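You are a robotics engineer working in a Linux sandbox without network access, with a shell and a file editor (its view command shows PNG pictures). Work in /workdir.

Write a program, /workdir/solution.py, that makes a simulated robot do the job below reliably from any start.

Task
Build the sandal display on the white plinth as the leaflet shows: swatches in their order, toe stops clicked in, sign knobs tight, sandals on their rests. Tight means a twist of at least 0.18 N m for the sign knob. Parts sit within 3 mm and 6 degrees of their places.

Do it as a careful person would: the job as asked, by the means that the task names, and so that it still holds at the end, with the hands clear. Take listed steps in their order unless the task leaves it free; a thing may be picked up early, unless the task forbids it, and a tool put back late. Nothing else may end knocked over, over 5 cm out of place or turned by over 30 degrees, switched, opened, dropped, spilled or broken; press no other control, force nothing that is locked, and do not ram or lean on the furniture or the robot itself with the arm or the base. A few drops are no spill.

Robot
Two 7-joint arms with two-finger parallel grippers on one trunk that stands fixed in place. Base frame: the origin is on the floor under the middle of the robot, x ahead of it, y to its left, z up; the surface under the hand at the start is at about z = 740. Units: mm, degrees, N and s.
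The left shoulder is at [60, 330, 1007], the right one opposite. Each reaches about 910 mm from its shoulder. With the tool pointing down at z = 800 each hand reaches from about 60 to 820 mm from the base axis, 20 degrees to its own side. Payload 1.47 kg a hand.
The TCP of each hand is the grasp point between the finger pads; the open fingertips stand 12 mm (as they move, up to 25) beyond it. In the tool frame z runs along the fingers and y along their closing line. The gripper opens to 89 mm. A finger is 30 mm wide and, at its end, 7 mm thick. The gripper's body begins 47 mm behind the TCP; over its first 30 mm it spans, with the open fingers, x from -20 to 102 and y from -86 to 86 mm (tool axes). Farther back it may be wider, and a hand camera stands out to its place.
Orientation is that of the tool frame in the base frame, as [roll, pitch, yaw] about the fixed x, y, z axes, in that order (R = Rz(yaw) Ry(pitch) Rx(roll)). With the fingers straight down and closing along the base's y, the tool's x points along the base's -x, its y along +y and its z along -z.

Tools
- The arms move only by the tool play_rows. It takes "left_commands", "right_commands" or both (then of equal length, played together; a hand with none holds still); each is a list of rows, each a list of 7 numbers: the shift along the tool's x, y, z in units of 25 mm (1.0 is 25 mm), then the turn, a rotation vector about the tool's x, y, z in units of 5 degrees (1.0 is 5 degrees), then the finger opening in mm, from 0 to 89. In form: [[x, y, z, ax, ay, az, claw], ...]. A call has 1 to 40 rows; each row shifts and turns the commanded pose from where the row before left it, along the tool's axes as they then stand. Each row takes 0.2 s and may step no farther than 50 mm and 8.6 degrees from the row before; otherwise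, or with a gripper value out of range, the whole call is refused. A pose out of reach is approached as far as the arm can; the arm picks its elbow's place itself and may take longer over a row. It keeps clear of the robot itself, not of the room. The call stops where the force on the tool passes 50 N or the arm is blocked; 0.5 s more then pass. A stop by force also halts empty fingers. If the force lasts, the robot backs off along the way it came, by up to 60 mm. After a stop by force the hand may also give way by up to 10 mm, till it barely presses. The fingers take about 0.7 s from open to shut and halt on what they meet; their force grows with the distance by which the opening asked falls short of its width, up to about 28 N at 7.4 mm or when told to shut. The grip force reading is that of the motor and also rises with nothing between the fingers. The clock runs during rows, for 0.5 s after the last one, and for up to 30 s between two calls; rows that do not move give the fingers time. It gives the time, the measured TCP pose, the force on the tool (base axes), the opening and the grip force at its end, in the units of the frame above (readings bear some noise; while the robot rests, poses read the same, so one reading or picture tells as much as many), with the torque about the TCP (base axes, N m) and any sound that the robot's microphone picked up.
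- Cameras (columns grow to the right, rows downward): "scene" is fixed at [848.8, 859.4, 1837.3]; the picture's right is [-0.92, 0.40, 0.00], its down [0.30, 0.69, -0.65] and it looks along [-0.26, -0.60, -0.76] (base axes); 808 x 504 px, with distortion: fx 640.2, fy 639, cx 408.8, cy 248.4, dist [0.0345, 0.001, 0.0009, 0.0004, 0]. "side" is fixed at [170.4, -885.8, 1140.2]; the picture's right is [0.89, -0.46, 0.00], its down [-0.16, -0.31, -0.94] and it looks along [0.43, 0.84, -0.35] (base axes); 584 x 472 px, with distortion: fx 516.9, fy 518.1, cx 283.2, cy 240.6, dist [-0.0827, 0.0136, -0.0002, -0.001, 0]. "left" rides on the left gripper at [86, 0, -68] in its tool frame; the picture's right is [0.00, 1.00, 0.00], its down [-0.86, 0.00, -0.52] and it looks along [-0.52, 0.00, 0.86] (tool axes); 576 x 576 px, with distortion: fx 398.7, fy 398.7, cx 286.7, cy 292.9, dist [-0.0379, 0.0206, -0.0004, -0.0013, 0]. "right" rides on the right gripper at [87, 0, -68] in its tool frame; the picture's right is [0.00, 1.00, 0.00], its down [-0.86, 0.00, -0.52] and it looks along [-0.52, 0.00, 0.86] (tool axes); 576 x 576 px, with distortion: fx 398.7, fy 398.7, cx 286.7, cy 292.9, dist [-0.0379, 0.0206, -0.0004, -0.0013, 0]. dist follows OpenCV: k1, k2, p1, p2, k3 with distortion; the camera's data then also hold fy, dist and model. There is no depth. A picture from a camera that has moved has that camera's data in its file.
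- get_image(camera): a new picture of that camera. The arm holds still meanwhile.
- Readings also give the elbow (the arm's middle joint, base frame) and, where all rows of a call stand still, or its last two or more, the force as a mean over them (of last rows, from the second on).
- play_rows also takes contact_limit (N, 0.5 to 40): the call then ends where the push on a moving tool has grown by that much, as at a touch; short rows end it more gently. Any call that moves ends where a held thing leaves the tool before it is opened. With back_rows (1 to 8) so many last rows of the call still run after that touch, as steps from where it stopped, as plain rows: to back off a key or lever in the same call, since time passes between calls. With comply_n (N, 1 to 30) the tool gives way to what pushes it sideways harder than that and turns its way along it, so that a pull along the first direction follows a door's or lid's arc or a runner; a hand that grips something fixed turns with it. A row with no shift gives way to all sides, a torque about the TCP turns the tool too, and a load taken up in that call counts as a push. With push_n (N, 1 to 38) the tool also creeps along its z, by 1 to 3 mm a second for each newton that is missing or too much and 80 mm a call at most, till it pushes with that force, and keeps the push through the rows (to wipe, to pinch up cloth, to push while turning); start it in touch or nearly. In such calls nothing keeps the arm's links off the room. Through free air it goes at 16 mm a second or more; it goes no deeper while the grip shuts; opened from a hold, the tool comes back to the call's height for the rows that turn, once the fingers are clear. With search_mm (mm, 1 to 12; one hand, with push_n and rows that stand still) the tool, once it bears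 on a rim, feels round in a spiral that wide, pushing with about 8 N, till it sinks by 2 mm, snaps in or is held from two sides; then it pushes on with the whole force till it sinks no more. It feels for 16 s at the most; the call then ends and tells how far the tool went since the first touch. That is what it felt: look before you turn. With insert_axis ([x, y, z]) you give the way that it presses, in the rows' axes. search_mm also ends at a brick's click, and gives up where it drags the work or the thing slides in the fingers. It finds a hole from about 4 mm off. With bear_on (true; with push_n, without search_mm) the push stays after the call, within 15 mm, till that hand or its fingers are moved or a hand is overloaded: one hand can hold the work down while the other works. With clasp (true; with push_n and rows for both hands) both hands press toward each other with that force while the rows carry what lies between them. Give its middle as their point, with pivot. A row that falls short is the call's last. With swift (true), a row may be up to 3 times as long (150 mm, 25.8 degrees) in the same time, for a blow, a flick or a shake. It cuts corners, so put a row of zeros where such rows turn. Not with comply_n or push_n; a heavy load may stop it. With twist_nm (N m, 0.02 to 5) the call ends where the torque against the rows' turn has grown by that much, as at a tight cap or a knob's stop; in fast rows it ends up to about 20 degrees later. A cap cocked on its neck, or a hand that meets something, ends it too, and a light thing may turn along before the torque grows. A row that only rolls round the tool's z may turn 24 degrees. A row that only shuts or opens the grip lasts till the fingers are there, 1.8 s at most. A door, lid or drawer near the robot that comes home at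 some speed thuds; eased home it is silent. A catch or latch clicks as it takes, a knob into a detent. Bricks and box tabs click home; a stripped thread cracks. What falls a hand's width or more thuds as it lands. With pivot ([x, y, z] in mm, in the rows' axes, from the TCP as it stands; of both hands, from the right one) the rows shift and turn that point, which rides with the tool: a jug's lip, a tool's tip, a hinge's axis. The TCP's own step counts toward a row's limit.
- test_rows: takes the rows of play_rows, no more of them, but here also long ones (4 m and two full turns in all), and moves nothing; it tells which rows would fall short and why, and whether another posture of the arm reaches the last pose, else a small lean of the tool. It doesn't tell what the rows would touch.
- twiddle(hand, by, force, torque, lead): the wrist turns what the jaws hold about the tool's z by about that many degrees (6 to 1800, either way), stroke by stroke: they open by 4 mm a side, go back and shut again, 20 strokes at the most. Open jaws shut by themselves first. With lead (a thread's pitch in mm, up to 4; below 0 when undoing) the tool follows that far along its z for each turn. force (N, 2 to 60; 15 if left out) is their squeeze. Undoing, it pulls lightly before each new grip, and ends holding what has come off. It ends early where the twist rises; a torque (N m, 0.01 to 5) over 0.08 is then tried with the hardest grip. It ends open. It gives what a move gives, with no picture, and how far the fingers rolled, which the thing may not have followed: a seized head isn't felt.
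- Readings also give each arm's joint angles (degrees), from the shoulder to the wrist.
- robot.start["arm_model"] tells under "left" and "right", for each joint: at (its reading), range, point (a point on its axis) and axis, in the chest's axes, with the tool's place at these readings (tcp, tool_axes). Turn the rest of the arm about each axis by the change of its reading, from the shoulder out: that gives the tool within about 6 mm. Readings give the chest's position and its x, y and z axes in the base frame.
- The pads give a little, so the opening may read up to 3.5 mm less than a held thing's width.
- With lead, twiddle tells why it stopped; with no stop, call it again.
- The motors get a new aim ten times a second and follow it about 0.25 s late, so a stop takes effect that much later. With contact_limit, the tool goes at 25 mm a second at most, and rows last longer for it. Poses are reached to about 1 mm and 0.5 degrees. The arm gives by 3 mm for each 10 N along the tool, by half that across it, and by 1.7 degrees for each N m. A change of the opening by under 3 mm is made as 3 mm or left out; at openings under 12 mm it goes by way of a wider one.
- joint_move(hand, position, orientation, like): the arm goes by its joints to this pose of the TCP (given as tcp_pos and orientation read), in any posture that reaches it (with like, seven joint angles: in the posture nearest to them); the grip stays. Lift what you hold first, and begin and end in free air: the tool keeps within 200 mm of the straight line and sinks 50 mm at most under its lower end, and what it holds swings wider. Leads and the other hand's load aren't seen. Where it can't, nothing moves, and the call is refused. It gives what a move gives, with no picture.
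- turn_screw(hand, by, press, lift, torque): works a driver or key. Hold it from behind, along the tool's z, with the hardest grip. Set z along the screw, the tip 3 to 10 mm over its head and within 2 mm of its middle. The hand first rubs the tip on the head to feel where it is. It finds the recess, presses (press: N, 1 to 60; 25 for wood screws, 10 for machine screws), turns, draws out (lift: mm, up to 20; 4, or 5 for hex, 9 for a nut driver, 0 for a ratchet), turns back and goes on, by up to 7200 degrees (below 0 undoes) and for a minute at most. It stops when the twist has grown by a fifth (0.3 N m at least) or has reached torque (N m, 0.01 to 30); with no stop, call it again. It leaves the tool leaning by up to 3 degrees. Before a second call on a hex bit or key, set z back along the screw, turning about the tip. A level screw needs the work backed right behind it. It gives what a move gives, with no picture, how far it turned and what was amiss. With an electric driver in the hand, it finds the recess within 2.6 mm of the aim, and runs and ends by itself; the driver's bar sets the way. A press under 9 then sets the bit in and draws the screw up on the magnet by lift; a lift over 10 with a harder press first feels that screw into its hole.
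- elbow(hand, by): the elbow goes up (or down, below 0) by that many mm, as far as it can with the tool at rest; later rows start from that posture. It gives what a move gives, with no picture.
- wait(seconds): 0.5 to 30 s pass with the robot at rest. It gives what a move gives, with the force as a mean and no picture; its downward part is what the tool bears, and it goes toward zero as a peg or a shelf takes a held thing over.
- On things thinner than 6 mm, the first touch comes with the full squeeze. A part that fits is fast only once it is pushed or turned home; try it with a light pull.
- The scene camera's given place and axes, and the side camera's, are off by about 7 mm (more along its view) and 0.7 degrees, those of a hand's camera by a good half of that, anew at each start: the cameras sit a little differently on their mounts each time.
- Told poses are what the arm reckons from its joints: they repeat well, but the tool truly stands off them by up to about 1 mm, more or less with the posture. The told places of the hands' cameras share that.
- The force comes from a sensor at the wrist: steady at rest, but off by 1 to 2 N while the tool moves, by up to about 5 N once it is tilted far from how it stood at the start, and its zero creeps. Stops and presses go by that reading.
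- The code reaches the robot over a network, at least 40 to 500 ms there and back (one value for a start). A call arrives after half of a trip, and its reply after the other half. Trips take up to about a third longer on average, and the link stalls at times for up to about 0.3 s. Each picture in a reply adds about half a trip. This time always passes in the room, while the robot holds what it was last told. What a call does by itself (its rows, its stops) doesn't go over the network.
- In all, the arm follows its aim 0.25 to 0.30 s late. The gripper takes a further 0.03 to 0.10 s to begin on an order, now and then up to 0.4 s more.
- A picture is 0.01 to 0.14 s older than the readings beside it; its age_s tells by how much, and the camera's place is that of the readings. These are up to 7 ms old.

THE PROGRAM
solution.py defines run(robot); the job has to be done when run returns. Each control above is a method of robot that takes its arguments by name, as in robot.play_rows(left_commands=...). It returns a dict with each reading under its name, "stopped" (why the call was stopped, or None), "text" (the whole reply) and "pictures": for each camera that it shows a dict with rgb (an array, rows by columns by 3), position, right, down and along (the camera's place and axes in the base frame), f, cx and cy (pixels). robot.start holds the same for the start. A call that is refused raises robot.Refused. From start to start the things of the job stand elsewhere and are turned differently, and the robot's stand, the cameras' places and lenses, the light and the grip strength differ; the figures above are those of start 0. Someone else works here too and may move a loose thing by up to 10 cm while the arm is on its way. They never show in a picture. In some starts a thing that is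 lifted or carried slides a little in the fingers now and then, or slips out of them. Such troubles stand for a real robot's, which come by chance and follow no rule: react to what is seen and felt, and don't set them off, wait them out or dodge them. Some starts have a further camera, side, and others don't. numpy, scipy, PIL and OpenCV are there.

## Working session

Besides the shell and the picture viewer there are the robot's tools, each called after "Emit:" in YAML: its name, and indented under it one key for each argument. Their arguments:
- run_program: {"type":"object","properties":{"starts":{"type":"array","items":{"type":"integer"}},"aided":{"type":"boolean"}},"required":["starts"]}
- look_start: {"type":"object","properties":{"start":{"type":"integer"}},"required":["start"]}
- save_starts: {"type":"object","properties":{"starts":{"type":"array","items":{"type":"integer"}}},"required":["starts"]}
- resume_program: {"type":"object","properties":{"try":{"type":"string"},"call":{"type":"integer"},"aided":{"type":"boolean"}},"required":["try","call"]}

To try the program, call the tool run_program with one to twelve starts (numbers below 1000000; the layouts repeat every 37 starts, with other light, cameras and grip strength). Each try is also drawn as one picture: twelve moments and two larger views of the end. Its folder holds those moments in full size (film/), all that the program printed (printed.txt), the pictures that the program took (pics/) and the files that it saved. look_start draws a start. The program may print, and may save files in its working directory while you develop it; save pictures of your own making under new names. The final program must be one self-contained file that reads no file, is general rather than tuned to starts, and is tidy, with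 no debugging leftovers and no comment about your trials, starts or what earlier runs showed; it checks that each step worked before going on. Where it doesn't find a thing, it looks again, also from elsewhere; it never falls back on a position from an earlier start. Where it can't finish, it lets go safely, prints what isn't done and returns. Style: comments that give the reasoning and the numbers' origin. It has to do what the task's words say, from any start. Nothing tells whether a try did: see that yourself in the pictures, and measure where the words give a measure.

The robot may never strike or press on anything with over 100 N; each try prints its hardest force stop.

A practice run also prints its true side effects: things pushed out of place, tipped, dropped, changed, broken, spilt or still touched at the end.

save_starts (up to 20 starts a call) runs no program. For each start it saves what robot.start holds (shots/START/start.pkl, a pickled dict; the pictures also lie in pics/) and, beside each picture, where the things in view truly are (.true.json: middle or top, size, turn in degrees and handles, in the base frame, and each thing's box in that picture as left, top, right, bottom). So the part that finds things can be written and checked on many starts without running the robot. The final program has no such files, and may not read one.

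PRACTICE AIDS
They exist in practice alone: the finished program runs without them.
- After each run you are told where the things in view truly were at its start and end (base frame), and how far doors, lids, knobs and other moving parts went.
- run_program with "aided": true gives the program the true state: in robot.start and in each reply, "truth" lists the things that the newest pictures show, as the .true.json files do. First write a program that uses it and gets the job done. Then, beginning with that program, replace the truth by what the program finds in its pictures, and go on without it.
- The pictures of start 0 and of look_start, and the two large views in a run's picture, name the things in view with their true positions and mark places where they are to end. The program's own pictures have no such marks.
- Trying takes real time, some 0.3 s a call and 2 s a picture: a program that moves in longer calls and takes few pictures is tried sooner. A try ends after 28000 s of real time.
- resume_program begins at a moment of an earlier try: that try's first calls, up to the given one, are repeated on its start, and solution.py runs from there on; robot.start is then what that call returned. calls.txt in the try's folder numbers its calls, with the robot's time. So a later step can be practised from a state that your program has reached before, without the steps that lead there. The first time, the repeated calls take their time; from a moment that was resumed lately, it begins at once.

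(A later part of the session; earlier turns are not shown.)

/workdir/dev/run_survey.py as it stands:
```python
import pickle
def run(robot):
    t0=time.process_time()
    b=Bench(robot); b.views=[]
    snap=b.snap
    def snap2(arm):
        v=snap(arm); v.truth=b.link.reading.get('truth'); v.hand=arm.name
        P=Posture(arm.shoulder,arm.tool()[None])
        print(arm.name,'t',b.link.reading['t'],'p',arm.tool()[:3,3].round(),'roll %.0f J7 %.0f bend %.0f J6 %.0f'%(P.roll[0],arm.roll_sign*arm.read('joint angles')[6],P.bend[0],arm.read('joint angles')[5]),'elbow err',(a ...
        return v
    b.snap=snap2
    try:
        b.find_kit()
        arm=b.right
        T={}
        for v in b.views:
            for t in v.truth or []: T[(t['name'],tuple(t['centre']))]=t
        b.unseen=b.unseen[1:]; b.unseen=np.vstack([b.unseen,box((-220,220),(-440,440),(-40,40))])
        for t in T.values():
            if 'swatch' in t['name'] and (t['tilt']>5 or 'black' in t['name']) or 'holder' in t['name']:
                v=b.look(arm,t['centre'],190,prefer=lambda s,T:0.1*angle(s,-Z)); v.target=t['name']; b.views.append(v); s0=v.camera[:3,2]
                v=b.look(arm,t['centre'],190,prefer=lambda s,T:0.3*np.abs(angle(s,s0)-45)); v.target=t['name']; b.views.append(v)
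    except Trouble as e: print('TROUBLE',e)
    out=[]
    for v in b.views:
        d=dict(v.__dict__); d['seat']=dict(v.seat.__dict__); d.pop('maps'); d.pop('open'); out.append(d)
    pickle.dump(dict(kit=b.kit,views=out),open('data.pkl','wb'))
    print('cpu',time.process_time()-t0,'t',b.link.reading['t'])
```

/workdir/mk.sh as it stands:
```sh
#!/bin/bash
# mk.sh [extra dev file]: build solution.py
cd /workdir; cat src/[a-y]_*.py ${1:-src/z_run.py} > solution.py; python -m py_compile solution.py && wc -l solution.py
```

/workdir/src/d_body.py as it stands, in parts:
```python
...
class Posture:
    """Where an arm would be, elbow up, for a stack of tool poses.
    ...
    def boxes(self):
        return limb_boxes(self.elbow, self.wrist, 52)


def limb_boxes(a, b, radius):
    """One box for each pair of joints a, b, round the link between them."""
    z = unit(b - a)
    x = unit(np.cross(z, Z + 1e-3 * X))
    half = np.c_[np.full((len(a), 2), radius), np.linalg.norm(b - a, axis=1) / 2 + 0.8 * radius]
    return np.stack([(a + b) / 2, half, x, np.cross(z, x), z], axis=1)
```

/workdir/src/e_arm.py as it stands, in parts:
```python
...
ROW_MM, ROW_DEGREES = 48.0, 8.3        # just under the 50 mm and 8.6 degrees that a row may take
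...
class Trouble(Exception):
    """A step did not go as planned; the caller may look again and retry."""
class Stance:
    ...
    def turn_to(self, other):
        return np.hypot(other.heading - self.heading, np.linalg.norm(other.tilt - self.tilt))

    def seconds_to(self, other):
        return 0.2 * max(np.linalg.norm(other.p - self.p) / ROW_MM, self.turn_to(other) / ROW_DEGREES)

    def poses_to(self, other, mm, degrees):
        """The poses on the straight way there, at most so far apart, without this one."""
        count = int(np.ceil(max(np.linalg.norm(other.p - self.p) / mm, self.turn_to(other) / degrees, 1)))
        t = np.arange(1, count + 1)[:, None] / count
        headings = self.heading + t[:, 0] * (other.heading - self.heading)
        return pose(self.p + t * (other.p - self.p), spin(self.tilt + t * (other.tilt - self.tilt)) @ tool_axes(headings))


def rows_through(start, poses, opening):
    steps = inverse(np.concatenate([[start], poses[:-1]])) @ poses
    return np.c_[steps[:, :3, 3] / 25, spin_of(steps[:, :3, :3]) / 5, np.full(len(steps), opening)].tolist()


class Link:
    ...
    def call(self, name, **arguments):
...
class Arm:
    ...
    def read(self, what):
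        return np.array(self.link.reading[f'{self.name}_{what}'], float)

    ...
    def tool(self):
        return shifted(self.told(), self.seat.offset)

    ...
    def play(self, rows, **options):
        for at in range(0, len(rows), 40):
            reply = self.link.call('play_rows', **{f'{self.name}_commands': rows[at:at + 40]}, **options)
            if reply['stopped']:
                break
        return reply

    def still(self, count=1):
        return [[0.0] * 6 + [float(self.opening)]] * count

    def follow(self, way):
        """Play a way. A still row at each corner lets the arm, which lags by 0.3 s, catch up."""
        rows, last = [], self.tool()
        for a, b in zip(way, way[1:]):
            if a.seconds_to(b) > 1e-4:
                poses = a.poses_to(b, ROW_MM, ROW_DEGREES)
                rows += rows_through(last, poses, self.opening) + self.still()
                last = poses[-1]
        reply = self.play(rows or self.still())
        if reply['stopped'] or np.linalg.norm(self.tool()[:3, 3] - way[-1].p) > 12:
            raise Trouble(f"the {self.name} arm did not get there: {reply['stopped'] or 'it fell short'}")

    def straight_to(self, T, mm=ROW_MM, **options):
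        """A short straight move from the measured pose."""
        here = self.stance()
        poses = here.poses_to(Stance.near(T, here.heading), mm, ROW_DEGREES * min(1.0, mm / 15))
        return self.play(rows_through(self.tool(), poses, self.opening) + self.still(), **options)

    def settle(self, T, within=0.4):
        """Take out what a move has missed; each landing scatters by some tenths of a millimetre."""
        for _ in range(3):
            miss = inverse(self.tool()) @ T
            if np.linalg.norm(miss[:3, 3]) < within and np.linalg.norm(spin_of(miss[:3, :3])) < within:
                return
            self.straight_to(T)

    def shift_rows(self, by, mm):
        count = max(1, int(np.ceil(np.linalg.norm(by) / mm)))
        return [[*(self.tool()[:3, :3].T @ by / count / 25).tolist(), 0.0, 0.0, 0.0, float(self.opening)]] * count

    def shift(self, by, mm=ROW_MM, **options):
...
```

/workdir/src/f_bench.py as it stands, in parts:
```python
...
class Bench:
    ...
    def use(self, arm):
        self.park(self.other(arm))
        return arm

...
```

Emit:
run_program:
  starts: [0,13]
  aided: true

```text
start 0: the program ran to its end; ended at 116 s after 88 calls; force stops 0; side effects: none; picture: runs/021_start0/film.png
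truly, at the start (base frame, mm): yellow leather swatch middle [748.0, -318.0, 756.0], turned -67.0 degrees; black leather swatch middle [697.0, -458.0, 756.0], turned -175.0 degrees; green leather swatch middle [729.0, -259.0, 761.0], turned 122.0 degrees; red leather swatch middle [661.0, -412.0, 761.0], turned -15.0 degrees; blue leather swatch middle [680.0, -236.0, 761.0], turned 175.0 degrees; ticket holder middle [380.0, -443.0, 762.0], turned -142.0 degrees; display ticket middle [403.0, 402.0, 773.0], turned -90.0 degrees; short post middle [565.0, 405.0, 787.0], turned 90.0 degrees; shoe rest middle [514.0, 320.0, 781.0], turned -180.0 degrees; sign pole middle [620.0, 405.0, 853.0], turned 90.0 degrees; chalk two-strap sandal middle [515.0, 216.0, 774.0], turned -180.0 degrees; long post middle [565.0, -415.0, 802.0], turned 90.0 degrees; shoe rest middle [514.0, -330.0, 781.0], turned -180.0 degrees; sign pole middle [620.0, -415.0, 853.0], turned 90.0 degrees; chalk two-strap sandal middle [515.0, -225.0, 774.0], turned -180.0 degrees; display sign middle [703.0, 300.0, 777.0], turned -90.0 degrees
truly, at the end (base frame, mm): yellow leather swatch middle [748.0, -318.0, 756.0], turned -67.0 degrees; black leather swatch middle [697.0, -458.0, 756.0], turned -174.0 degrees; green leather swatch middle [729.0, -259.0, 761.0], turned 122.0 degrees; red leather swatch middle [661.0, -412.0, 761.0], turned -15.0 degrees; blue leather swatch middle [680.0, -236.0, 761.0], turned 175.0 degrees; ticket holder middle [380.0, -443.0, 762.0], turned -142.0 degrees; display ticket middle [403.0, 402.0, 773.0], turned -90.0 degrees; short post middle [565.0, 405.0, 787.0], turned 90.0 degrees; shoe rest middle [514.0, 320.0, 781.0], turned -180.0 degrees; sign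 pole middle [620.0, 405.0, 853.0], turned 90.0 degrees; chalk two-strap sandal middle [515.0, 216.0, 774.0], turned -180.0 degrees; long post middle [565.0, -415.0, 802.0], turned 90.0 degrees; shoe rest middle [514.0, -330.0, 781.0], turned -180.0 degrees; sign pole middle [620.0, -415.0, 853.0], turned 90.0 degrees; chalk two-strap sandal middle [515.0, -225.0, 774.0], turned -180.0 degrees; display sign middle [703.0, 300.0, 777.0], turned -90.0 degrees
 J6 84 elbow err [ -2. -24.  -2.]
left t 12.2 p [573. -42. 990.] roll -11 J7 -20 bend 65 J6 64 elbow err [-22. -36.  -5.]
left t 15.7 p [474. -70. 977.] roll 112 J7 98 bend 83 J6 69 elbow err [-87. -57. -29.]
left t 18.9 p [528.  35. 991.] roll 143 J7 126 bend 86 J6 86 elbow err [-45. -82. -25.]
touch 789.0 [-0.3  0.1  0.4] -0.4 40.4 763.8936004296621
left t 30.9 p [ 432.  338. 1043.] roll 165 J7 175 bend 95 J6 93 elbow err [ 5. 57. -5.]
left t 34.7 p [ 561.  218. 1026.] roll 114 J7 110 bend 89 J6 80 elbow err [-23. -41.  -4.]
left t 37.4 p [ 734.  350. 1044.] roll 34 J7 27 bend 72 J6 70 elbow err [  2. -39.  -6.]
right t 44.3 p [496.  -6. 990.] roll 144 J7 156 bend 85 J6 86 elbow err [-33.  58. -11.]
right t 47.5 p [574. -95. 978.] roll 113 J7 125 bend 83 J6 94 elbow err [ -3.  75. -16.]
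right t 50.6 p [575.  24. 990.] roll 11 J7 34 bend 64 J6 72 elbow err [-53. 107. -41.]
right t 54.2 p [475.  54. 976.] roll -113 J7 -67 bend 82 J6 76 elbow err [-152.  138. -175.]
right t 57.4 p [526. -52. 990.] roll -144 J7 -108 bend 85 J6 102 elbow err [ -54.  166. -111.]
touch 789.4 [-0.8  0.1  1.2] 0.2 39.6 763.6249837968682
right t 69.7 p [ 429. -346. 1044.] roll -166 J7 -122 bend 95 J6 108 elbow err [  83.  223. -121.]
right t 73.5 p [ 561. -227. 1026.] roll -114 J7 -70 bend 89 J6 76 elbow err [ -60.  207. -149.]
right t 76.2 p [ 732. -360. 1045.] roll -35 J7 -15 bend 72 J6 77 elbow err [ 16.  92. -36.]
kit [545.2  -4.6 764.7] [ 0.01 -0.01 -0.18] [0.82 0.8  0.72 0.8  0.82 0.85 0.8  0.75 0.79 0.82] [np.float64(764.664), np.float64(764.9742857142857)]
[0.15 0.82 0.16] [0.15 0.13 9.44] [0.15 0.25 0.19] [1.0270633 1.        0.9135096]
[-0.16 -0.83 -0.15] [ 0.39  3.45 -0.91] [ 0.01 -0.13 -0.1 ] [1.0772393  1.         0.88160247]
right t 78.8 p [ 727. -315.  848.] roll -16 J7 16 bend 33 J6 39 elbow err [ -4. 127. -42.]
right t 83.8 p [ 738. -310.  850.] roll 143 J7 151 bend 69 J6 69 elbow err [-1. 38. -6.]
right t 89.8 p [ 697. -456.  961.] roll 41 J7 58 bend 52 J6 56 elbow err [ 22.  66. -13.]
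right t 95.3 p [ 682. -497.  841.] roll -80 J7 -61 bend 64 J6 78 elbow err [ 41.  92. -36.]
right t 102.7 p [ 368. -460.  855.] roll 105 J7 73 bend 51 J6 43 elbow err [ -89. -142.  -50.]
right t 105.3 p [ 372. -400.  846.] roll 87 J7 67 bend 44 J6 47 elbow err [  1. -73.  -9.]
right t 110.1 p [ 697. -459.  960.] roll 42 J7 58 bend 52 J6 56 elbow err [ 23.  69. -14.]
right t 115.3 p [ 682. -499.  841.] roll -80 J7 -61 bend 63 J6 78 elbow err [ 41.  92. -37.]
cpu 2.889330298 t 115.3

start 13: the program ran to its end; ended at 125 s after 99 calls; force stops 0; side effects: none; picture: runs/021_start13/film.png
truly, at the start (base frame, mm): yellow leather swatch middle [706.0, -378.0, 753.0], turned 178.0 degrees; black leather swatch middle [761.0, -240.0, 761.0], turned -173.0 degrees; green leather swatch middle [797.0, -184.0, 756.0], turned 173.0 degrees; red leather swatch middle [819.0, -346.0, 753.0], turned -92.0 degrees; blue leather swatch middle [718.0, -95.0, 761.0], turned 114.0 degrees; ticket holder middle [443.0, -296.0, 762.0], turned 29.0 degrees; display ticket middle [453.0, 502.0, 773.0], turned -90.0 degrees; short post middle [615.0, 505.0, 787.0], turned 90.0 degrees; shoe rest middle [564.0, 420.0, 781.0], turned -180.0 degrees; sign pole middle [670.0, 505.0, 853.0], turned 90.0 degrees; chalk two-strap sandal middle [565.0, 316.0, 774.0], turned -180.0 degrees; long post middle [615.0, -315.0, 802.0], turned 90.0 degrees; shoe rest middle [564.0, -230.0, 781.0], turned -180.0 degrees; sign pole middle [670.0, -315.0, 853.0], turned 90.0 degrees; chalk two-strap sandal middle [565.0, -125.0, 774.0], turned -180.0 degrees; display sign middle [753.0, 400.0, 777.0], turned -90.0 degrees
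truly, at the end (base frame, mm): yellow leather swatch middle [706.0, -378.0, 753.0], turned 178.0 degrees; black leather swatch middle [761.0, -240.0, 761.0], turned -173.0 degrees; green leather swatch middle [797.0, -184.0, 756.0], turned 173.0 degrees; red leather swatch middle [819.0, -346.0, 753.0], turned -92.0 degrees; blue leather swatch middle [718.0, -95.0, 761.0], turned 114.0 degrees; ticket holder middle [443.0, -296.0, 762.0], turned 29.0 degrees; display ticket middle [453.0, 502.0, 773.0], turned -90.0 degrees; short post middle [615.0, 505.0, 787.0], turned 90.0 degrees; shoe rest middle [564.0, 420.0, 781.0], turned -180.0 degrees; sign pole middle [670.0, 505.0, 853.0], turned 90.0 degrees; chalk two-strap sandal middle [565.0, 316.0, 774.0], turned -180.0 degrees; long post middle [615.0, -315.0, 802.0], turned 90.0 degrees; shoe rest middle [564.0, -230.0, 781.0], turned -180.0 degrees; sign pole middle [670.0, -315.0, 853.0], turned 90.0 degrees; chalk two-strap sandal middle [565.0, -125.0, 774.0], turned -180.0 degrees; display sign middle [753.0, 400.0, 777.0], turned -90.0 degrees
 err [ 59.  47. -12.]
left t 21.7 p [575. 135. 991.] roll 143 J7 160 bend 86 J6 90 elbow err [ 45.  78. -24.]
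touch 790.1 [ 0.3 -0.4  0.4] 0.0 40.5 764.9196457989258
left t 33.2 p [ 479.  428. 1044.] roll 165 J7 173 bend 96 J6 94 elbow err [-6. 41. -4.]
left t 36.9 p [ 627.  316. 1027.] roll 110 J7 124 bend 89 J6 107 elbow err [ 45.  89. -31.]
left t 38.8 p [ 729.  398. 1046.] roll 70 J7 88 bend 70 J6 90 elbow err [ 24.  97. -41.]
right t 46.5 p [572.  -4. 972.] roll -135 J7 -149 bend 70 J6 70 elbow err [ 43. -60. -15.]
right t 49.6 p [525. 153. 976.] roll -103 J7 -111 bend 88 J6 97 elbow err [ 37. -16. -11.]
right t 52.9 p [584.  89. 995.] roll -15 J7 -40 bend 44 J6 54 elbow err [ 79. -77. -33.]
right t 56.5 p [637.  12. 976.] roll 103 J7 75 bend 88 J6 83 elbow err [ 45. -92. -82.]
right t 59.6 p [494.  94. 972.] roll 135 J7 106 bend 70 J6 88 elbow err [130. -85. -84.]
touch 788.7 [0.  0.2 0.6] -0.1 40.5 762.9712997211731
right t 70.9 p [ 480. -231. 1043.] roll 166 J7 125 bend 96 J6 110 elbow err [ 106. -180. -115.]
right t 74.4 p [ 639. -189. 1044.] roll 80 J7 52 bend 79 J6 84 elbow err [  50. -132.  -66.]
right t 76.4 p [ 731. -262. 1045.] roll 70 J7 42 bend 71 J6 71 elbow err [  21. -128.  -71.]
kit [594.1  95.5 765. ] [-0.03  0.01  0.32] [0.83 0.77 0.72 0.77 0.84 0.64 0.77 0.82 0.75 0.75] [np.float64(765.78), np.float64(764.38)]
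[-0.9   0.36 -0.7 ] [-0.9  -1.46 -1.44] [-0.    0.26 -0.35] [1.0228784  1.         0.94833094]
[ 0.91 -0.36  0.7 ] [-2.17  3.4  -1.31] [0.12 0.07 0.28] [0.9571365  1.         0.96623117]
right t 81.1 p [ 706. -379.  957.] roll -42 J7 -62 bend 51 J6 58 elbow err [  4. -88. -20.]
right t 85.4 p [ 681. -414.  838.] roll -100 J7 -119 bend 49 J6 43 elbow err [-23. -98. -25.]
right t 91.4 p [ 727. -202.  841.] roll -94 J7 -60 bend 49 J6 37 elbow err [-58. 147. -80.]
right t 97.9 p [ 733. -206.  846.] roll 104 J7 114 bend 55 J6 51 elbow err [-17.  60. -12.]
right t 101.2 p [ 782. -199.  849.] roll 43 J7 61 bend 48 J6 56 elbow err [ -8.  68. -19.]
right t 105.5 p [ 758. -165.  841.] roll 130 J7 146 bend 47 J6 45 elbow err [-21.  71. -18.]
right t 111.4 p [ 807. -348.  892.] roll 14 J7 35 bend 48 J6 57 elbow err [  8.  86. -32.]
right t 116.0 p [ 796. -382.  839.] roll -107 J7 -92 bend 64 J6 78 elbow err [ 13.  59. -30.]
right t 121.6 p [ 447. -237.  889.] roll -138 J7 -72 bend 80 J6 92 elbow err [-101.  244. -303.]
right t 125.0 p [ 438. -306.  856.] roll -120 J7 -68 bend 49 J6 90 elbow err [  27.  285. -225.]
cpu 4.911594627 t 125.0
```

```bash
cd /workdir; python - <<'E'
p='src/e_arm.py'; s=open(p).read()
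a=s.index('    def follow(self, way):'); b=s.index('    def straight_to(')
s=s[:a]+'''    def follow(self, way):
        """Play a way. A still row at each corner lets the arm, which lags by 0.3 s, catch up.

        The arm swings its elbow round as the hand turns, so long turns pause to raise it again."""
        rows, last, turn = [], self.tool(), 0.0
        for a, b in zip(way, way[1:]):
            if a.seconds_to(b) < 1e-4:
                continue
            poses = a.poses_to(b, ROW_MM, ROW_DEGREES)
            for piece in np.array_split(poses, max(1, int(np.ceil(a.turn_to(b) / 130)))):
                rows += rows_through(last, piece, self.opening) + self.still()
                last, turn = piece[-1], turn + a.turn_to(b) * len(piece) / len(poses)
                if turn > 50:
                    self.play_to(rows, last)
                    self.raise_elbow()
                    rows, turn = [], 0.0
        if rows:
            self.play_to(rows, last)

    def play_to(self, rows, T):
        stopped = self.play(rows)['stopped']
        if stopped or np.linalg.norm((self.tool() - T)[:3, 3]) > 15:
            raise Trouble(f"the {self.name} arm did not get there: {stopped or 'it fell short'}")

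    def raise_elbow(self):
        sunk = Posture(self.shoulder, self.tool()[None]).elbow[0, 2] - self.read('elbow')[2]
        if sunk > 25:
            self.link.call('elbow', hand=self.name, by=float(sunk - 5))

'''+s[b:]
open(p,'w').write(s)
p='src/d_body.py'; s=open(p).read()
s=s.replace("limb_boxes(self.elbow, self.wrist, 52)","limb_boxes(self.elbow, self.wrist, 56)")
open(p,'w').write(s)
p='dev/run_survey.py'; s=open(p).read()
s=s.replace("    print('cpu',time.process_time()-t0,'t',b.link.reading['t'])","    print('cpu',time.process_time()-t0,'t',b.link.reading['t'])\n    open('log.txt','w').write(LOG.getvalue())")
s=s.replace("import pickle\n","import pickle,io,builtins\nLOG=io.StringIO()\ndef print(*a):\n    builtins.print(*a,file=LOG)\n    if a[0] in ('TROUBLE','kit','cpu'): builtins.print(*a[:2])\n")
s=s.replace("        T={}\n","        T={}\n        b.use(b.right)\n")
open(p,'w').write(s)
E
./mk.sh dev/run_survey.py; ls runs/021_start13; cat runs/021_start13/calls.txt | tail -5 | cut -c1-200
```

```text
1154 solution.py
calls.txt
data.pkl
film
film.png
pics
printed.txt
solution.py
95 121.6 s play_rows
96 121.7 s get_image
97 121.9 s test_rows
98 125.0 s play_rows
99 125.0 s get_image
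```

Emit:
run_program:
  starts: [4,7,18,20,27,28,32,36]
  aided: true

```text
start 4: the program crashed; ended at 99 s after 69 calls; force stops 0; side effects: none; picture: runs/022_start4/film.png
truly, at the start (base frame, mm): yellow leather swatch middle [653.0, -95.0, 761.0], turned 90.0 degrees; black leather swatch middle [720.0, -148.0, 753.0], turned -89.0 degrees; green leather swatch middle [698.0, -305.0, 756.0], turned 83.0 degrees; red leather swatch middle [627.0, -317.0, 761.0], turned 12.0 degrees; blue leather swatch middle [675.0, -358.0, 752.0], turned 13.0 degrees; ticket holder middle [352.0, -310.0, 762.0], turned -90.0 degrees; display ticket middle [351.0, 502.0, 773.0], turned -90.0 degrees; short post middle [515.0, 505.0, 787.0], turned 90.0 degrees; shoe rest middle [464.0, 420.0, 781.0], turned -180.0 degrees; sign pole middle [570.0, 505.0, 853.0], turned 90.0 degrees; chalk two-strap sandal middle [465.0, 316.0, 774.0], turned -180.0 degrees; long post middle [515.0, -315.0, 802.0], turned 90.0 degrees; shoe rest middle [464.0, -230.0, 781.0], turned -180.0 degrees; sign pole middle [570.0, -315.0, 853.0], turned 90.0 degrees; chalk two-strap sandal middle [431.0, -111.0, 774.0], turned -1.0 degrees; display sign middle [714.0, 406.0, 752.0], turned -89.0 degrees
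truly, at the end (base frame, mm): yellow leather swatch middle [653.0, -95.0, 761.0], turned 90.0 degrees; black leather swatch middle [720.0, -148.0, 753.0], turned -89.0 degrees; green leather swatch middle [699.0, -305.0, 756.0], turned 83.0 degrees; red leather swatch middle [627.0, -317.0, 761.0], turned 12.0 degrees; blue leather swatch middle [675.0, -358.0, 752.0], turned 13.0 degrees; ticket holder middle [352.0, -310.0, 762.0], turned -90.0 degrees; display ticket middle [351.0, 502.0, 773.0], turned -90.0 degrees; short post middle [515.0, 505.0, 787.0], turned 90.0 degrees; shoe rest middle [464.0, 420.0, 781.0], turned -180.0 degrees; sign pole middle [570.0, 505.0, 853.0], turned 90.0 degrees; chalk two-strap sandal middle [465.0, 316.0, 774.0], turned -180.0 degrees; long post middle [515.0, -315.0, 802.0], turned 90.0 degrees; shoe rest middle [464.0, -230.0, 781.0], turned -180.0 degrees; sign pole middle [570.0, -315.0, 853.0], turned 90.0 degrees; chalk two-strap sandal middle [431.0, -111.0, 774.0], turned -1.0 degrees; display sign middle [714.0, 406.0, 752.0], turned -89.0 degrees
kit [494.9  94.7 765.1]
Traceback (most recent call last):
  File "solution.py", line 1137, in run
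    b.find_kit()
    ~~~~~~~~~~^^
  File "solution.py", line 1095, in find_kit
    print(arm.seat.offset.round(2), arm.seat.mount[:3, 3].round(2), spin_of(arm.seat.mount[:3, :3]).round(2), arm.seat.white)
    ~~~~~^^^^^^^^^^^^^^^^^^^^^^^^^^^^^^^^^^^^^^^^^^^^^^^^^^^^^^^^^^^^^^^^^^^^^^^^^^^^^^^^^^^^^^^^^^^^^^^^^^^^^^^^^^^^^^^^^^^^
  File "solution.py", line 1125, in print
    if a[0] in ('TROUBLE','kit','cpu'): builtins.print(*a[:2])
       ^^^^^^^^^^^^^^^^^^^^^^^^^^^^^^^
ValueError: The truth value of an array with more than one element is ambiguous. Use a.any() or a.all()

start 7: the program crashed; ended at 88 s after 72 calls; force stops 0; side effects: none; picture: runs/022_start7/film.png
truly, at the start (base frame, mm): yellow leather swatch middle [666.0, -197.0, 761.0], turned -168.0 degrees; black leather swatch middle [707.0, -248.0, 753.0], turned 93.0 degrees; green leather swatch middle [604.0, -380.0, 761.0], turned 91.0 degrees; red leather swatch middle [717.0, -373.0, 753.0], turned 96.0 degrees; blue leather swatch middle [609.0, -140.0, 761.0], turned -171.0 degrees; ticket holder middle [401.0, -430.0, 752.0], turned 2.0 degrees; display ticket middle [353.0, 452.0, 773.0], turned -90.0 degrees; short post middle [515.0, 455.0, 787.0], turned 90.0 degrees; shoe rest middle [464.0, 370.0, 781.0], turned 180.0 degrees; sign pole middle [570.0, 455.0, 853.0], turned 90.0 degrees; chalk two-strap sandal middle [465.0, 265.0, 774.0], turned 180.0 degrees; long post middle [515.0, -365.0, 802.0], turned 90.0 degrees; shoe rest middle [464.0, -280.0, 781.0], turned -180.0 degrees; sign pole middle [570.0, -365.0, 853.0], turned 90.0 degrees; chalk two-strap sandal middle [465.0, -175.0, 774.0], turned 180.0 degrees; display sign middle [653.0, 350.0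, 777.0], turned -90.0 degrees
truly, at the end (base frame, mm): yellow leather swatch middle [666.0, -197.0, 761.0], turned -168.0 degrees; black leather swatch middle [707.0, -248.0, 753.0], turned 93.0 degrees; green leather swatch middle [604.0, -380.0, 761.0], turned 91.0 degrees; red leather swatch middle [717.0, -373.0, 753.0], turned 96.0 degrees; blue leather swatch middle [609.0, -140.0, 761.0], turned -171.0 degrees; ticket holder middle [401.0, -430.0, 752.0], turned 2.0 degrees; display ticket middle [353.0, 452.0, 773.0], turned -90.0 degrees; short post middle [515.0, 455.0, 787.0], turned 90.0 degrees; shoe rest middle [464.0, 370.0, 781.0], turned 180.0 degrees; sign pole middle [570.0, 455.0, 853.0], turned 90.0 degrees; chalk two-strap sandal middle [465.0, 265.0, 774.0], turned 180.0 degrees; long post middle [515.0, -365.0, 802.0], turned 90.0 degrees; shoe rest middle [464.0, -280.0, 781.0], turned 180.0 degrees; sign pole middle [570.0, -365.0, 853.0], turned 90.0 degrees; chalk two-strap sandal middle [465.0, -175.0, 774.0], turned 180.0 degrees; display sign middle [653.0, 350.0, 777.0], turned -90.0 degrees
kit [495.8  45.2 765. ]
Traceback (most recent call last):
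  File "solution.py", line 1137, in run
    b.find_kit()
    ~~~~~~~~~~^^
  File "solution.py", line 1095, in find_kit
    print(arm.seat.offset.round(2), arm.seat.mount[:3, 3].round(2), spin_of(arm.seat.mount[:3, :3]).round(2), arm.seat.white)
    ~~~~~^^^^^^^^^^^^^^^^^^^^^^^^^^^^^^^^^^^^^^^^^^^^^^^^^^^^^^^^^^^^^^^^^^^^^^^^^^^^^^^^^^^^^^^^^^^^^^^^^^^^^^^^^^^^^^^^^^^^
  File "solution.py", line 1125, in print
    if a[0] in ('TROUBLE','kit','cpu'): builtins.print(*a[:2])
       ^^^^^^^^^^^^^^^^^^^^^^^^^^^^^^^
ValueError: The truth value of an array with more than one element is ambiguous. Use a.any() or a.all()

start 18: the program crashed; ended at 99 s after 66 calls; force stops 0; side effects: none; picture: runs/022_start18/film.png
truly, at the start (base frame, mm): yellow leather swatch middle [526.0, -475.0, 753.0], turned -176.0 degrees; black leather swatch middle [696.0, -324.0, 761.0], turned -134.0 degrees; green leather swatch middle [676.0, -253.0, 761.0], turned 102.0 degrees; red leather swatch middle [677.0, -390.0, 761.0], turned -105.0 degrees; blue leather swatch middle [749.0, -248.0, 752.0], turned 0.0 degrees; ticket holder middle [373.0, -459.0, 753.0], turned -29.0 degrees; display ticket middle [403.0, 402.0, 773.0], turned -90.0 degrees; short post middle [565.0, 405.0, 787.0], turned 90.0 degrees; shoe rest middle [514.0, 320.0, 781.0], turned -180.0 degrees; sign pole middle [620.0, 405.0, 853.0], turned 90.0 degrees; chalk two-strap sandal middle [515.0, 216.0, 774.0], turned -180.0 degrees; long post middle [565.0, -415.0, 802.0], turned 90.0 degrees; shoe rest middle [514.0, -330.0, 781.0], turned -180.0 degrees; sign pole middle [620.0, -415.0, 853.0], turned 90.0 degrees; chalk two-strap sandal middle [488.0, -235.0, 774.0], turned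 3.0 degrees; display sign middle [752.0, 353.0, 776.0], turned 129.0 degrees
truly, at the end (base frame, mm): yellow leather swatch middle [526.0, -475.0, 753.0], turned -176.0 degrees; black leather swatch middle [696.0, -324.0, 761.0], turned -134.0 degrees; green leather swatch middle [676.0, -253.0, 761.0], turned 102.0 degrees; red leather swatch middle [677.0, -390.0, 761.0], turned -105.0 degrees; blue leather swatch middle [749.0, -248.0, 752.0], turned 0.0 degrees; ticket holder middle [373.0, -459.0, 753.0], turned -29.0 degrees; display ticket middle [403.0, 402.0, 773.0], turned -90.0 degrees; short post middle [565.0, 405.0, 787.0], turned 90.0 degrees; shoe rest middle [514.0, 320.0, 781.0], turned -180.0 degrees; sign pole middle [620.0, 405.0, 853.0], turned 90.0 degrees; chalk two-strap sandal middle [515.0, 216.0, 774.0], turned -180.0 degrees; long post middle [565.0, -415.0, 802.0], turned 90.0 degrees; shoe rest middle [514.0, -330.0, 781.0], turned -180.0 degrees; sign pole middle [620.0, -415.0, 853.0], turned 90.0 degrees; chalk two-strap sandal middle [488.0, -235.0, 774.0], turned 3.0 degrees; display sign middle [752.0, 353.0, 776.0], turned 129.0 degrees
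kit [544.1  -4.7 764.3]
Traceback (most recent call last):
  File "solution.py", line 1137, in run
    b.find_kit()
    ~~~~~~~~~~^^
  File "solution.py", line 1095, in find_kit
    print(arm.seat.offset.round(2), arm.seat.mount[:3, 3].round(2), spin_of(arm.seat.mount[:3, :3]).round(2), arm.seat.white)
    ~~~~~^^^^^^^^^^^^^^^^^^^^^^^^^^^^^^^^^^^^^^^^^^^^^^^^^^^^^^^^^^^^^^^^^^^^^^^^^^^^^^^^^^^^^^^^^^^^^^^^^^^^^^^^^^^^^^^^^^^^
  File "solution.py", line 1125, in print
    if a[0] in ('TROUBLE','kit','cpu'): builtins.print(*a[:2])
       ^^^^^^^^^^^^^^^^^^^^^^^^^^^^^^^
ValueError: The truth value of an array with more than one element is ambiguous. Use a.any() or a.all()

start 20: the program crashed; ended at 94 s after 68 calls; force stops 0; side effects: none; picture: runs/022_start20/film.png
truly, at the start (base frame, mm): yellow leather swatch middle [730.0, -68.0, 761.0], turned -163.0 degrees; black leather swatch middle [703.0, -413.0, 761.0], turned 90.0 degrees; green leather swatch middle [676.0, -301.0, 761.0], turned 157.0 degrees; red leather swatch middle [681.0, -493.0, 761.0], turned 149.0 degrees; blue leather swatch middle [739.0, -507.0, 756.0], turned -158.0 degrees; ticket holder middle [399.0, -526.0, 752.0], turned -170.0 degrees; display ticket middle [403.0, 352.0, 773.0], turned -90.0 degrees; short post middle [565.0, 355.0, 787.0], turned 90.0 degrees; shoe rest middle [514.0, 270.0, 781.0], turned -180.0 degrees; sign pole middle [620.0, 355.0, 853.0], turned 90.0 degrees; chalk two-strap sandal middle [532.0, 169.0, 774.0], turned 172.0 degrees; long post middle [565.0, -465.0, 802.0], turned 90.0 degrees; shoe rest middle [514.0, -380.0, 781.0], turned -180.0 degrees; sign pole middle [620.0, -465.0, 853.0], turned 90.0 degrees; chalk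 two-strap sandal middle [515.0, -275.0, 774.0], turned -180.0 degrees; display sign middle [703.0, 250.0, 777.0], turned -90.0 degrees
truly, at the end (base frame, mm): yellow leather swatch middle [730.0, -68.0, 761.0], turned -163.0 degrees; black leather swatch middle [703.0, -413.0, 761.0], turned 90.0 degrees; green leather swatch middle [676.0, -301.0, 761.0], turned 157.0 degrees; red leather swatch middle [681.0, -493.0, 761.0], turned 149.0 degrees; blue leather swatch middle [739.0, -507.0, 756.0], turned -158.0 degrees; ticket holder middle [399.0, -526.0, 752.0], turned -170.0 degrees; display ticket middle [403.0, 352.0, 773.0], turned -90.0 degrees; short post middle [565.0, 355.0, 787.0], turned 90.0 degrees; shoe rest middle [514.0, 270.0, 781.0], turned -180.0 degrees; sign pole middle [620.0, 355.0, 853.0], turned 90.0 degrees; chalk two-strap sandal middle [532.0, 169.0, 774.0], turned 172.0 degrees; long post middle [565.0, -465.0, 802.0], turned 90.0 degrees; shoe rest middle [514.0, -380.0, 781.0], turned -180.0 degrees; sign pole middle [620.0, -465.0, 853.0], turned 90.0 degrees; chalk two-strap sandal middle [515.0, -275.0, 774.0], turned -180.0 degrees; display sign middle [703.0, 250.0, 777.0], turned -90.0 degrees
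kit [544.8 -54.7 764.7]
Traceback (most recent call last):
  File "solution.py", line 1137, in run
    b.find_kit()
    ~~~~~~~~~~^^
  File "solution.py", line 1095, in find_kit
    print(arm.seat.offset.round(2), arm.seat.mount[:3, 3].round(2), spin_of(arm.seat.mount[:3, :3]).round(2), arm.seat.white)
    ~~~~~^^^^^^^^^^^^^^^^^^^^^^^^^^^^^^^^^^^^^^^^^^^^^^^^^^^^^^^^^^^^^^^^^^^^^^^^^^^^^^^^^^^^^^^^^^^^^^^^^^^^^^^^^^^^^^^^^^^^
  File "solution.py", line 1125, in print
    if a[0] in ('TROUBLE','kit','cpu'): builtins.print(*a[:2])
       ^^^^^^^^^^^^^^^^^^^^^^^^^^^^^^^
ValueError: The truth value of an array with more than one element is ambiguous. Use a.any() or a.all()

start 27: the program crashed; ended at 108 s after 66 calls; force stops 0; side effects: none; picture: runs/022_start27/film.png
truly, at the start (base frame, mm): yellow leather swatch middle [626.0, -251.0, 761.0], turned -157.0 degrees; black leather swatch middle [618.0, -339.0, 761.0], turned 150.0 degrees; green leather swatch middle [697.0, -197.0, 756.0], turned 78.0 degrees; red leather swatch middle [621.0, -427.0, 753.0], turned -4.0 degrees; blue leather swatch middle [700.0, -243.0, 752.0], turned -98.0 degrees; ticket holder middle [333.0, -421.0, 752.0], turned 155.0 degrees; display ticket middle [353.0, 452.0, 773.0], turned -90.0 degrees; short post middle [515.0, 455.0, 787.0], turned 90.0 degrees; shoe rest middle [464.0, 370.0, 781.0], turned -180.0 degrees; sign pole middle [570.0, 455.0, 853.0], turned 90.0 degrees; chalk two-strap sandal middle [465.0, 266.0, 774.0], turned -180.0 degrees; long post middle [515.0, -365.0, 802.0], turned 90.0 degrees; shoe rest middle [464.0, -280.0, 781.0], turned -180.0 degrees; sign pole middle [570.0, -365.0, 853.0], turned 90.0 degrees; chalk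 two-strap sandal middle [465.0, -175.0, 774.0], turned -180.0 degrees; display sign middle [653.0, 350.0, 777.0], turned -90.0 degrees
truly, at the end (base frame, mm): yellow leather swatch middle [626.0, -251.0, 761.0], turned -157.0 degrees; black leather swatch middle [618.0, -339.0, 761.0], turned 150.0 degrees; green leather swatch middle [698.0, -197.0, 756.0], turned 78.0 degrees; red leather swatch middle [621.0, -427.0, 753.0], turned -4.0 degrees; blue leather swatch middle [700.0, -243.0, 752.0], turned -98.0 degrees; ticket holder middle [333.0, -421.0, 752.0], turned 155.0 degrees; display ticket middle [353.0, 452.0, 773.0], turned -90.0 degrees; short post middle [515.0, 455.0, 787.0], turned 90.0 degrees; shoe rest middle [464.0, 370.0, 781.0], turned -180.0 degrees; sign pole middle [570.0, 455.0, 853.0], turned 90.0 degrees; chalk two-strap sandal middle [465.0, 266.0, 774.0], turned -180.0 degrees; long post middle [515.0, -365.0, 802.0], turned 90.0 degrees; shoe rest middle [464.0, -280.0, 781.0], turned -180.0 degrees; sign pole middle [570.0, -365.0, 853.0], turned 90.0 degrees; chalk two-strap sandal middle [465.0, -175.0, 774.0], turned -180.0 degrees; display sign middle [653.0, 350.0, 777.0], turned -90.0 degrees
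kit [494.9  45.1 764.9]
Traceback (most recent call last):
  File "solution.py", line 1137, in run
    b.find_kit()
    ~~~~~~~~~~^^
  File "solution.py", line 1095, in find_kit
    print(arm.seat.offset.round(2), arm.seat.mount[:3, 3].round(2), spin_of(arm.seat.mount[:3, :3]).round(2), arm.seat.white)
    ~~~~~^^^^^^^^^^^^^^^^^^^^^^^^^^^^^^^^^^^^^^^^^^^^^^^^^^^^^^^^^^^^^^^^^^^^^^^^^^^^^^^^^^^^^^^^^^^^^^^^^^^^^^^^^^^^^^^^^^^^
  File "solution.py", line 1125, in print
    if a[0] in ('TROUBLE','kit','cpu'): builtins.print(*a[:2])
       ^^^^^^^^^^^^^^^^^^^^^^^^^^^^^^^
ValueError: The truth value of an array with more than one element is ambiguous. Use a.any() or a.all()

start 28: the program crashed; ended at 89 s after 67 calls; force stops 0; side effects: none; picture: runs/022_start28/film.png
truly, at the start (base frame, mm): yellow leather swatch middle [696.0, -273.0, 761.0], turned -79.0 degrees; black leather swatch middle [749.0, -455.0, 752.0], turned 80.0 degrees; green leather swatch middle [688.0, -409.0, 761.0], turned 3.0 degrees; red leather swatch middle [613.0, -510.0, 752.0], turned -117.0 degrees; blue leather swatch middle [751.0, -393.0, 755.0], turned 15.0 degrees; ticket holder middle [384.0, -484.0, 762.0], turned 68.0 degrees; display ticket middle [403.0, 352.0, 773.0], turned -90.0 degrees; short post middle [565.0, 355.0, 787.0], turned 90.0 degrees; shoe rest middle [514.0, 270.0, 781.0], turned -180.0 degrees; sign pole middle [620.0, 355.0, 853.0], turned 90.0 degrees; chalk two-strap sandal middle [515.0, 166.0, 774.0], turned -180.0 degrees; long post middle [565.0, -465.0, 802.0], turned 90.0 degrees; shoe rest middle [482.0, -406.0, 772.0], turned -176.0 degrees; sign pole middle [620.0, -465.0, 853.0], turned 90.0 degrees; chalk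 two-strap sandal middle [515.0, -275.0, 774.0], turned -180.0 degrees; display sign middle [703.0, 250.0, 777.0], turned -90.0 degrees
truly, at the end (base frame, mm): yellow leather swatch middle [696.0, -273.0, 761.0], turned -79.0 degrees; black leather swatch middle [749.0, -455.0, 752.0], turned 80.0 degrees; green leather swatch middle [688.0, -409.0, 761.0], turned 3.0 degrees; red leather swatch middle [613.0, -510.0, 752.0], turned -117.0 degrees; blue leather swatch middle [751.0, -393.0, 755.0], turned 15.0 degrees; ticket holder middle [384.0, -484.0, 762.0], turned 68.0 degrees; display ticket middle [403.0, 352.0, 773.0], turned -90.0 degrees; short post middle [565.0, 355.0, 787.0], turned 90.0 degrees; shoe rest middle [514.0, 270.0, 781.0], turned -180.0 degrees; sign pole middle [620.0, 355.0, 853.0], turned 90.0 degrees; chalk two-strap sandal middle [515.0, 166.0, 774.0], turned -180.0 degrees; long post middle [565.0, -465.0, 802.0], turned 90.0 degrees; shoe rest middle [482.0, -406.0, 772.0], turned -176.0 degrees; sign pole middle [620.0, -465.0, 853.0], turned 90.0 degrees; chalk two-strap sandal middle [515.0, -275.0, 774.0], turned -180.0 degrees; display sign middle [703.0, 250.0, 777.0], turned -90.0 degrees
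kit [544.8 -54.8 764.6]
Traceback (most recent call last):
  File "solution.py", line 1137, in run
    b.find_kit()
    ~~~~~~~~~~^^
  File "solution.py", line 1095, in find_kit
    print(arm.seat.offset.round(2), arm.seat.mount[:3, 3].round(2), spin_of(arm.seat.mount[:3, :3]).round(2), arm.seat.white)
    ~~~~~^^^^^^^^^^^^^^^^^^^^^^^^^^^^^^^^^^^^^^^^^^^^^^^^^^^^^^^^^^^^^^^^^^^^^^^^^^^^^^^^^^^^^^^^^^^^^^^^^^^^^^^^^^^^^^^^^^^^
  File "solution.py", line 1125, in print
    if a[0] in ('TROUBLE','kit','cpu'): builtins.print(*a[:2])
       ^^^^^^^^^^^^^^^^^^^^^^^^^^^^^^^
ValueError: The truth value of an array with more than one element is ambiguous. Use a.any() or a.all()

start 32: the program crashed; ended at 82 s after 74 calls; force stops 0; side effects: none; picture: runs/022_start32/film.png
truly, at the start (base frame, mm): yellow leather swatch middle [753.0, -145.0, 761.0], turned 90.0 degrees; black leather swatch middle [707.0, -375.0, 761.0], turned -174.0 degrees; green leather swatch middle [728.0, -320.0, 761.0], turned 35.0 degrees; red leather swatch middle [798.0, -203.0, 756.0], turned -68.0 degrees; blue leather swatch middle [805.0, -302.0, 753.0], turned 91.0 degrees; ticket holder middle [814.0, -397.0, 752.0], turned -112.0 degrees; display ticket middle [453.0, 452.0, 773.0], turned -90.0 degrees; short post middle [615.0, 455.0, 787.0], turned 90.0 degrees; shoe rest middle [564.0, 370.0, 781.0], turned -180.0 degrees; sign pole middle [670.0, 455.0, 853.0], turned 90.0 degrees; chalk two-strap sandal middle [565.0, 266.0, 774.0], turned -180.0 degrees; long post middle [615.0, -365.0, 802.0], turned 90.0 degrees; shoe rest middle [564.0, -280.0, 781.0], turned -180.0 degrees; sign pole middle [670.0, -365.0, 853.0], turned 90.0 degrees; chalk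 two-strap sandal middle [565.0, -175.0, 774.0], turned -180.0 degrees; display sign middle [753.0, 350.0, 777.0], turned -90.0 degrees
truly, at the end (base frame, mm): yellow leather swatch middle [753.0, -145.0, 761.0], turned 90.0 degrees; black leather swatch middle [707.0, -375.0, 761.0], turned -174.0 degrees; green leather swatch middle [728.0, -320.0, 761.0], turned 35.0 degrees; red leather swatch middle [798.0, -203.0, 756.0], turned -68.0 degrees; blue leather swatch middle [805.0, -302.0, 753.0], turned 91.0 degrees; ticket holder middle [814.0, -397.0, 752.0], turned -112.0 degrees; display ticket middle [453.0, 452.0, 773.0], turned -90.0 degrees; short post middle [615.0, 455.0, 787.0], turned 90.0 degrees; shoe rest middle [564.0, 370.0, 781.0], turned -180.0 degrees; sign pole middle [670.0, 455.0, 853.0], turned 90.0 degrees; chalk two-strap sandal middle [565.0, 266.0, 774.0], turned -180.0 degrees; long post middle [615.0, -365.0, 802.0], turned 90.0 degrees; shoe rest middle [564.0, -280.0, 781.0], turned -180.0 degrees; sign pole middle [670.0, -365.0, 853.0], turned 90.0 degrees; chalk two-strap sandal middle [565.0, -175.0, 774.0], turned -180.0 degrees; display sign middle [753.0, 350.0, 777.0], turned -90.0 degrees
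kit [594.6  45.2 764.8]
Traceback (most recent call last):
  File "solution.py", line 1137, in run
    b.find_kit()
    ~~~~~~~~~~^^
  File "solution.py", line 1095, in find_kit
    print(arm.seat.offset.round(2), arm.seat.mount[:3, 3].round(2), spin_of(arm.seat.mount[:3, :3]).round(2), arm.seat.white)
    ~~~~~^^^^^^^^^^^^^^^^^^^^^^^^^^^^^^^^^^^^^^^^^^^^^^^^^^^^^^^^^^^^^^^^^^^^^^^^^^^^^^^^^^^^^^^^^^^^^^^^^^^^^^^^^^^^^^^^^^^^
  File "solution.py", line 1125, in print
    if a[0] in ('TROUBLE','kit','cpu'): builtins.print(*a[:2])
       ^^^^^^^^^^^^^^^^^^^^^^^^^^^^^^^
ValueError: The truth value of an array with more than one element is ambiguous. Use a.any() or a.all()

start 36: the program crashed; ended at 79 s after 71 calls; force stops 0; side effects: none; picture: runs/022_start36/film.png
truly, at the start (base frame, mm): yellow leather swatch middle [722.0, -283.0, 761.0], turned -52.0 degrees; black leather swatch middle [549.0, -559.0, 752.0], turned -23.0 degrees; green leather swatch middle [718.0, -363.0, 761.0], turned 104.0 degrees; red leather swatch middle [698.0, -490.0, 761.0], turned -58.0 degrees; blue leather swatch middle [676.0, -367.0, 761.0], turned 176.0 degrees; ticket holder middle [359.0, -521.0, 753.0], turned -96.0 degrees; display ticket middle [403.0, 302.0, 773.0], turned -90.0 degrees; short post middle [565.0, 305.0, 787.0], turned 90.0 degrees; shoe rest middle [483.0, 225.0, 773.0], turned 174.0 degrees; sign pole middle [620.0, 305.0, 853.0], turned 90.0 degrees; chalk two-strap sandal middle [515.0, 116.0, 774.0], turned -180.0 degrees; long post middle [565.0, -515.0, 802.0], turned 90.0 degrees; shoe rest middle [514.0, -430.0, 781.0], turned -180.0 degrees; sign pole middle [620.0, -515.0, 853.0], turned 90.0 degrees; chalk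 two-strap sandal middle [515.0, -325.0, 774.0], turned -180.0 degrees; display sign middle [703.0, 200.0, 777.0], turned -90.0 degrees
truly, at the end (base frame, mm): yellow leather swatch middle [722.0, -283.0, 761.0], turned -52.0 degrees; black leather swatch middle [549.0, -559.0, 752.0], turned -23.0 degrees; green leather swatch middle [718.0, -363.0, 761.0], turned 104.0 degrees; red leather swatch middle [698.0, -490.0, 761.0], turned -58.0 degrees; blue leather swatch middle [676.0, -367.0, 761.0], turned 176.0 degrees; ticket holder middle [359.0, -521.0, 753.0], turned -96.0 degrees; display ticket middle [403.0, 302.0, 773.0], turned -90.0 degrees; short post middle [565.0, 305.0, 787.0], turned 90.0 degrees; shoe rest middle [483.0, 225.0, 773.0], turned 174.0 degrees; sign pole middle [620.0, 305.0, 853.0], turned 90.0 degrees; chalk two-strap sandal middle [515.0, 116.0, 774.0], turned -180.0 degrees; long post middle [565.0, -515.0, 802.0], turned 90.0 degrees; shoe rest middle [514.0, -430.0, 781.0], turned -180.0 degrees; sign pole middle [620.0, -515.0, 853.0], turned 90.0 degrees; chalk two-strap sandal middle [515.0, -325.0, 774.0], turned -180.0 degrees; display sign middle [703.0, 200.0, 777.0], turned -90.0 degrees
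kit [ 544.8 -104.4  764.3]
Traceback (most recent call last):
  File "solution.py", line 1137, in run
    b.find_kit()
    ~~~~~~~~~~^^
  File "solution.py", line 1095, in find_kit
    print(arm.seat.offset.round(2), arm.seat.mount[:3, 3].round(2), spin_of(arm.seat.mount[:3, :3]).round(2), arm.seat.white)
    ~~~~~^^^^^^^^^^^^^^^^^^^^^^^^^^^^^^^^^^^^^^^^^^^^^^^^^^^^^^^^^^^^^^^^^^^^^^^^^^^^^^^^^^^^^^^^^^^^^^^^^^^^^^^^^^^^^^^^^^^^
  File "solution.py", line 1125, in print
    if a[0] in ('TROUBLE','kit','cpu'): builtins.print(*a[:2])
       ^^^^^^^^^^^^^^^^^^^^^^^^^^^^^^^
ValueError: The truth value of an array with more than one element is ambiguous. Use a.any() or a.all()
```

```bash
cd /workdir; ls -la --time-style=full-iso runs/02[2-9]*/log.txt; cat runs/022_start32/log.txt
```

```text
ls: cannot access 'runs/02[2-9]*/log.txt': No such file or directory
cat: runs/022_start32/log.txt: No such file or directory
```

```bash
cd /workdir; sed -i "s/if a\[0\] in ('TROUBLE','kit','cpu')/if str(a[0]) in ('TROUBLE','cpu')/" dev/run_survey.py; ./mk.sh dev/run_survey.py; rm -rf runs/022_*
```

```text
1154 solution.py
```

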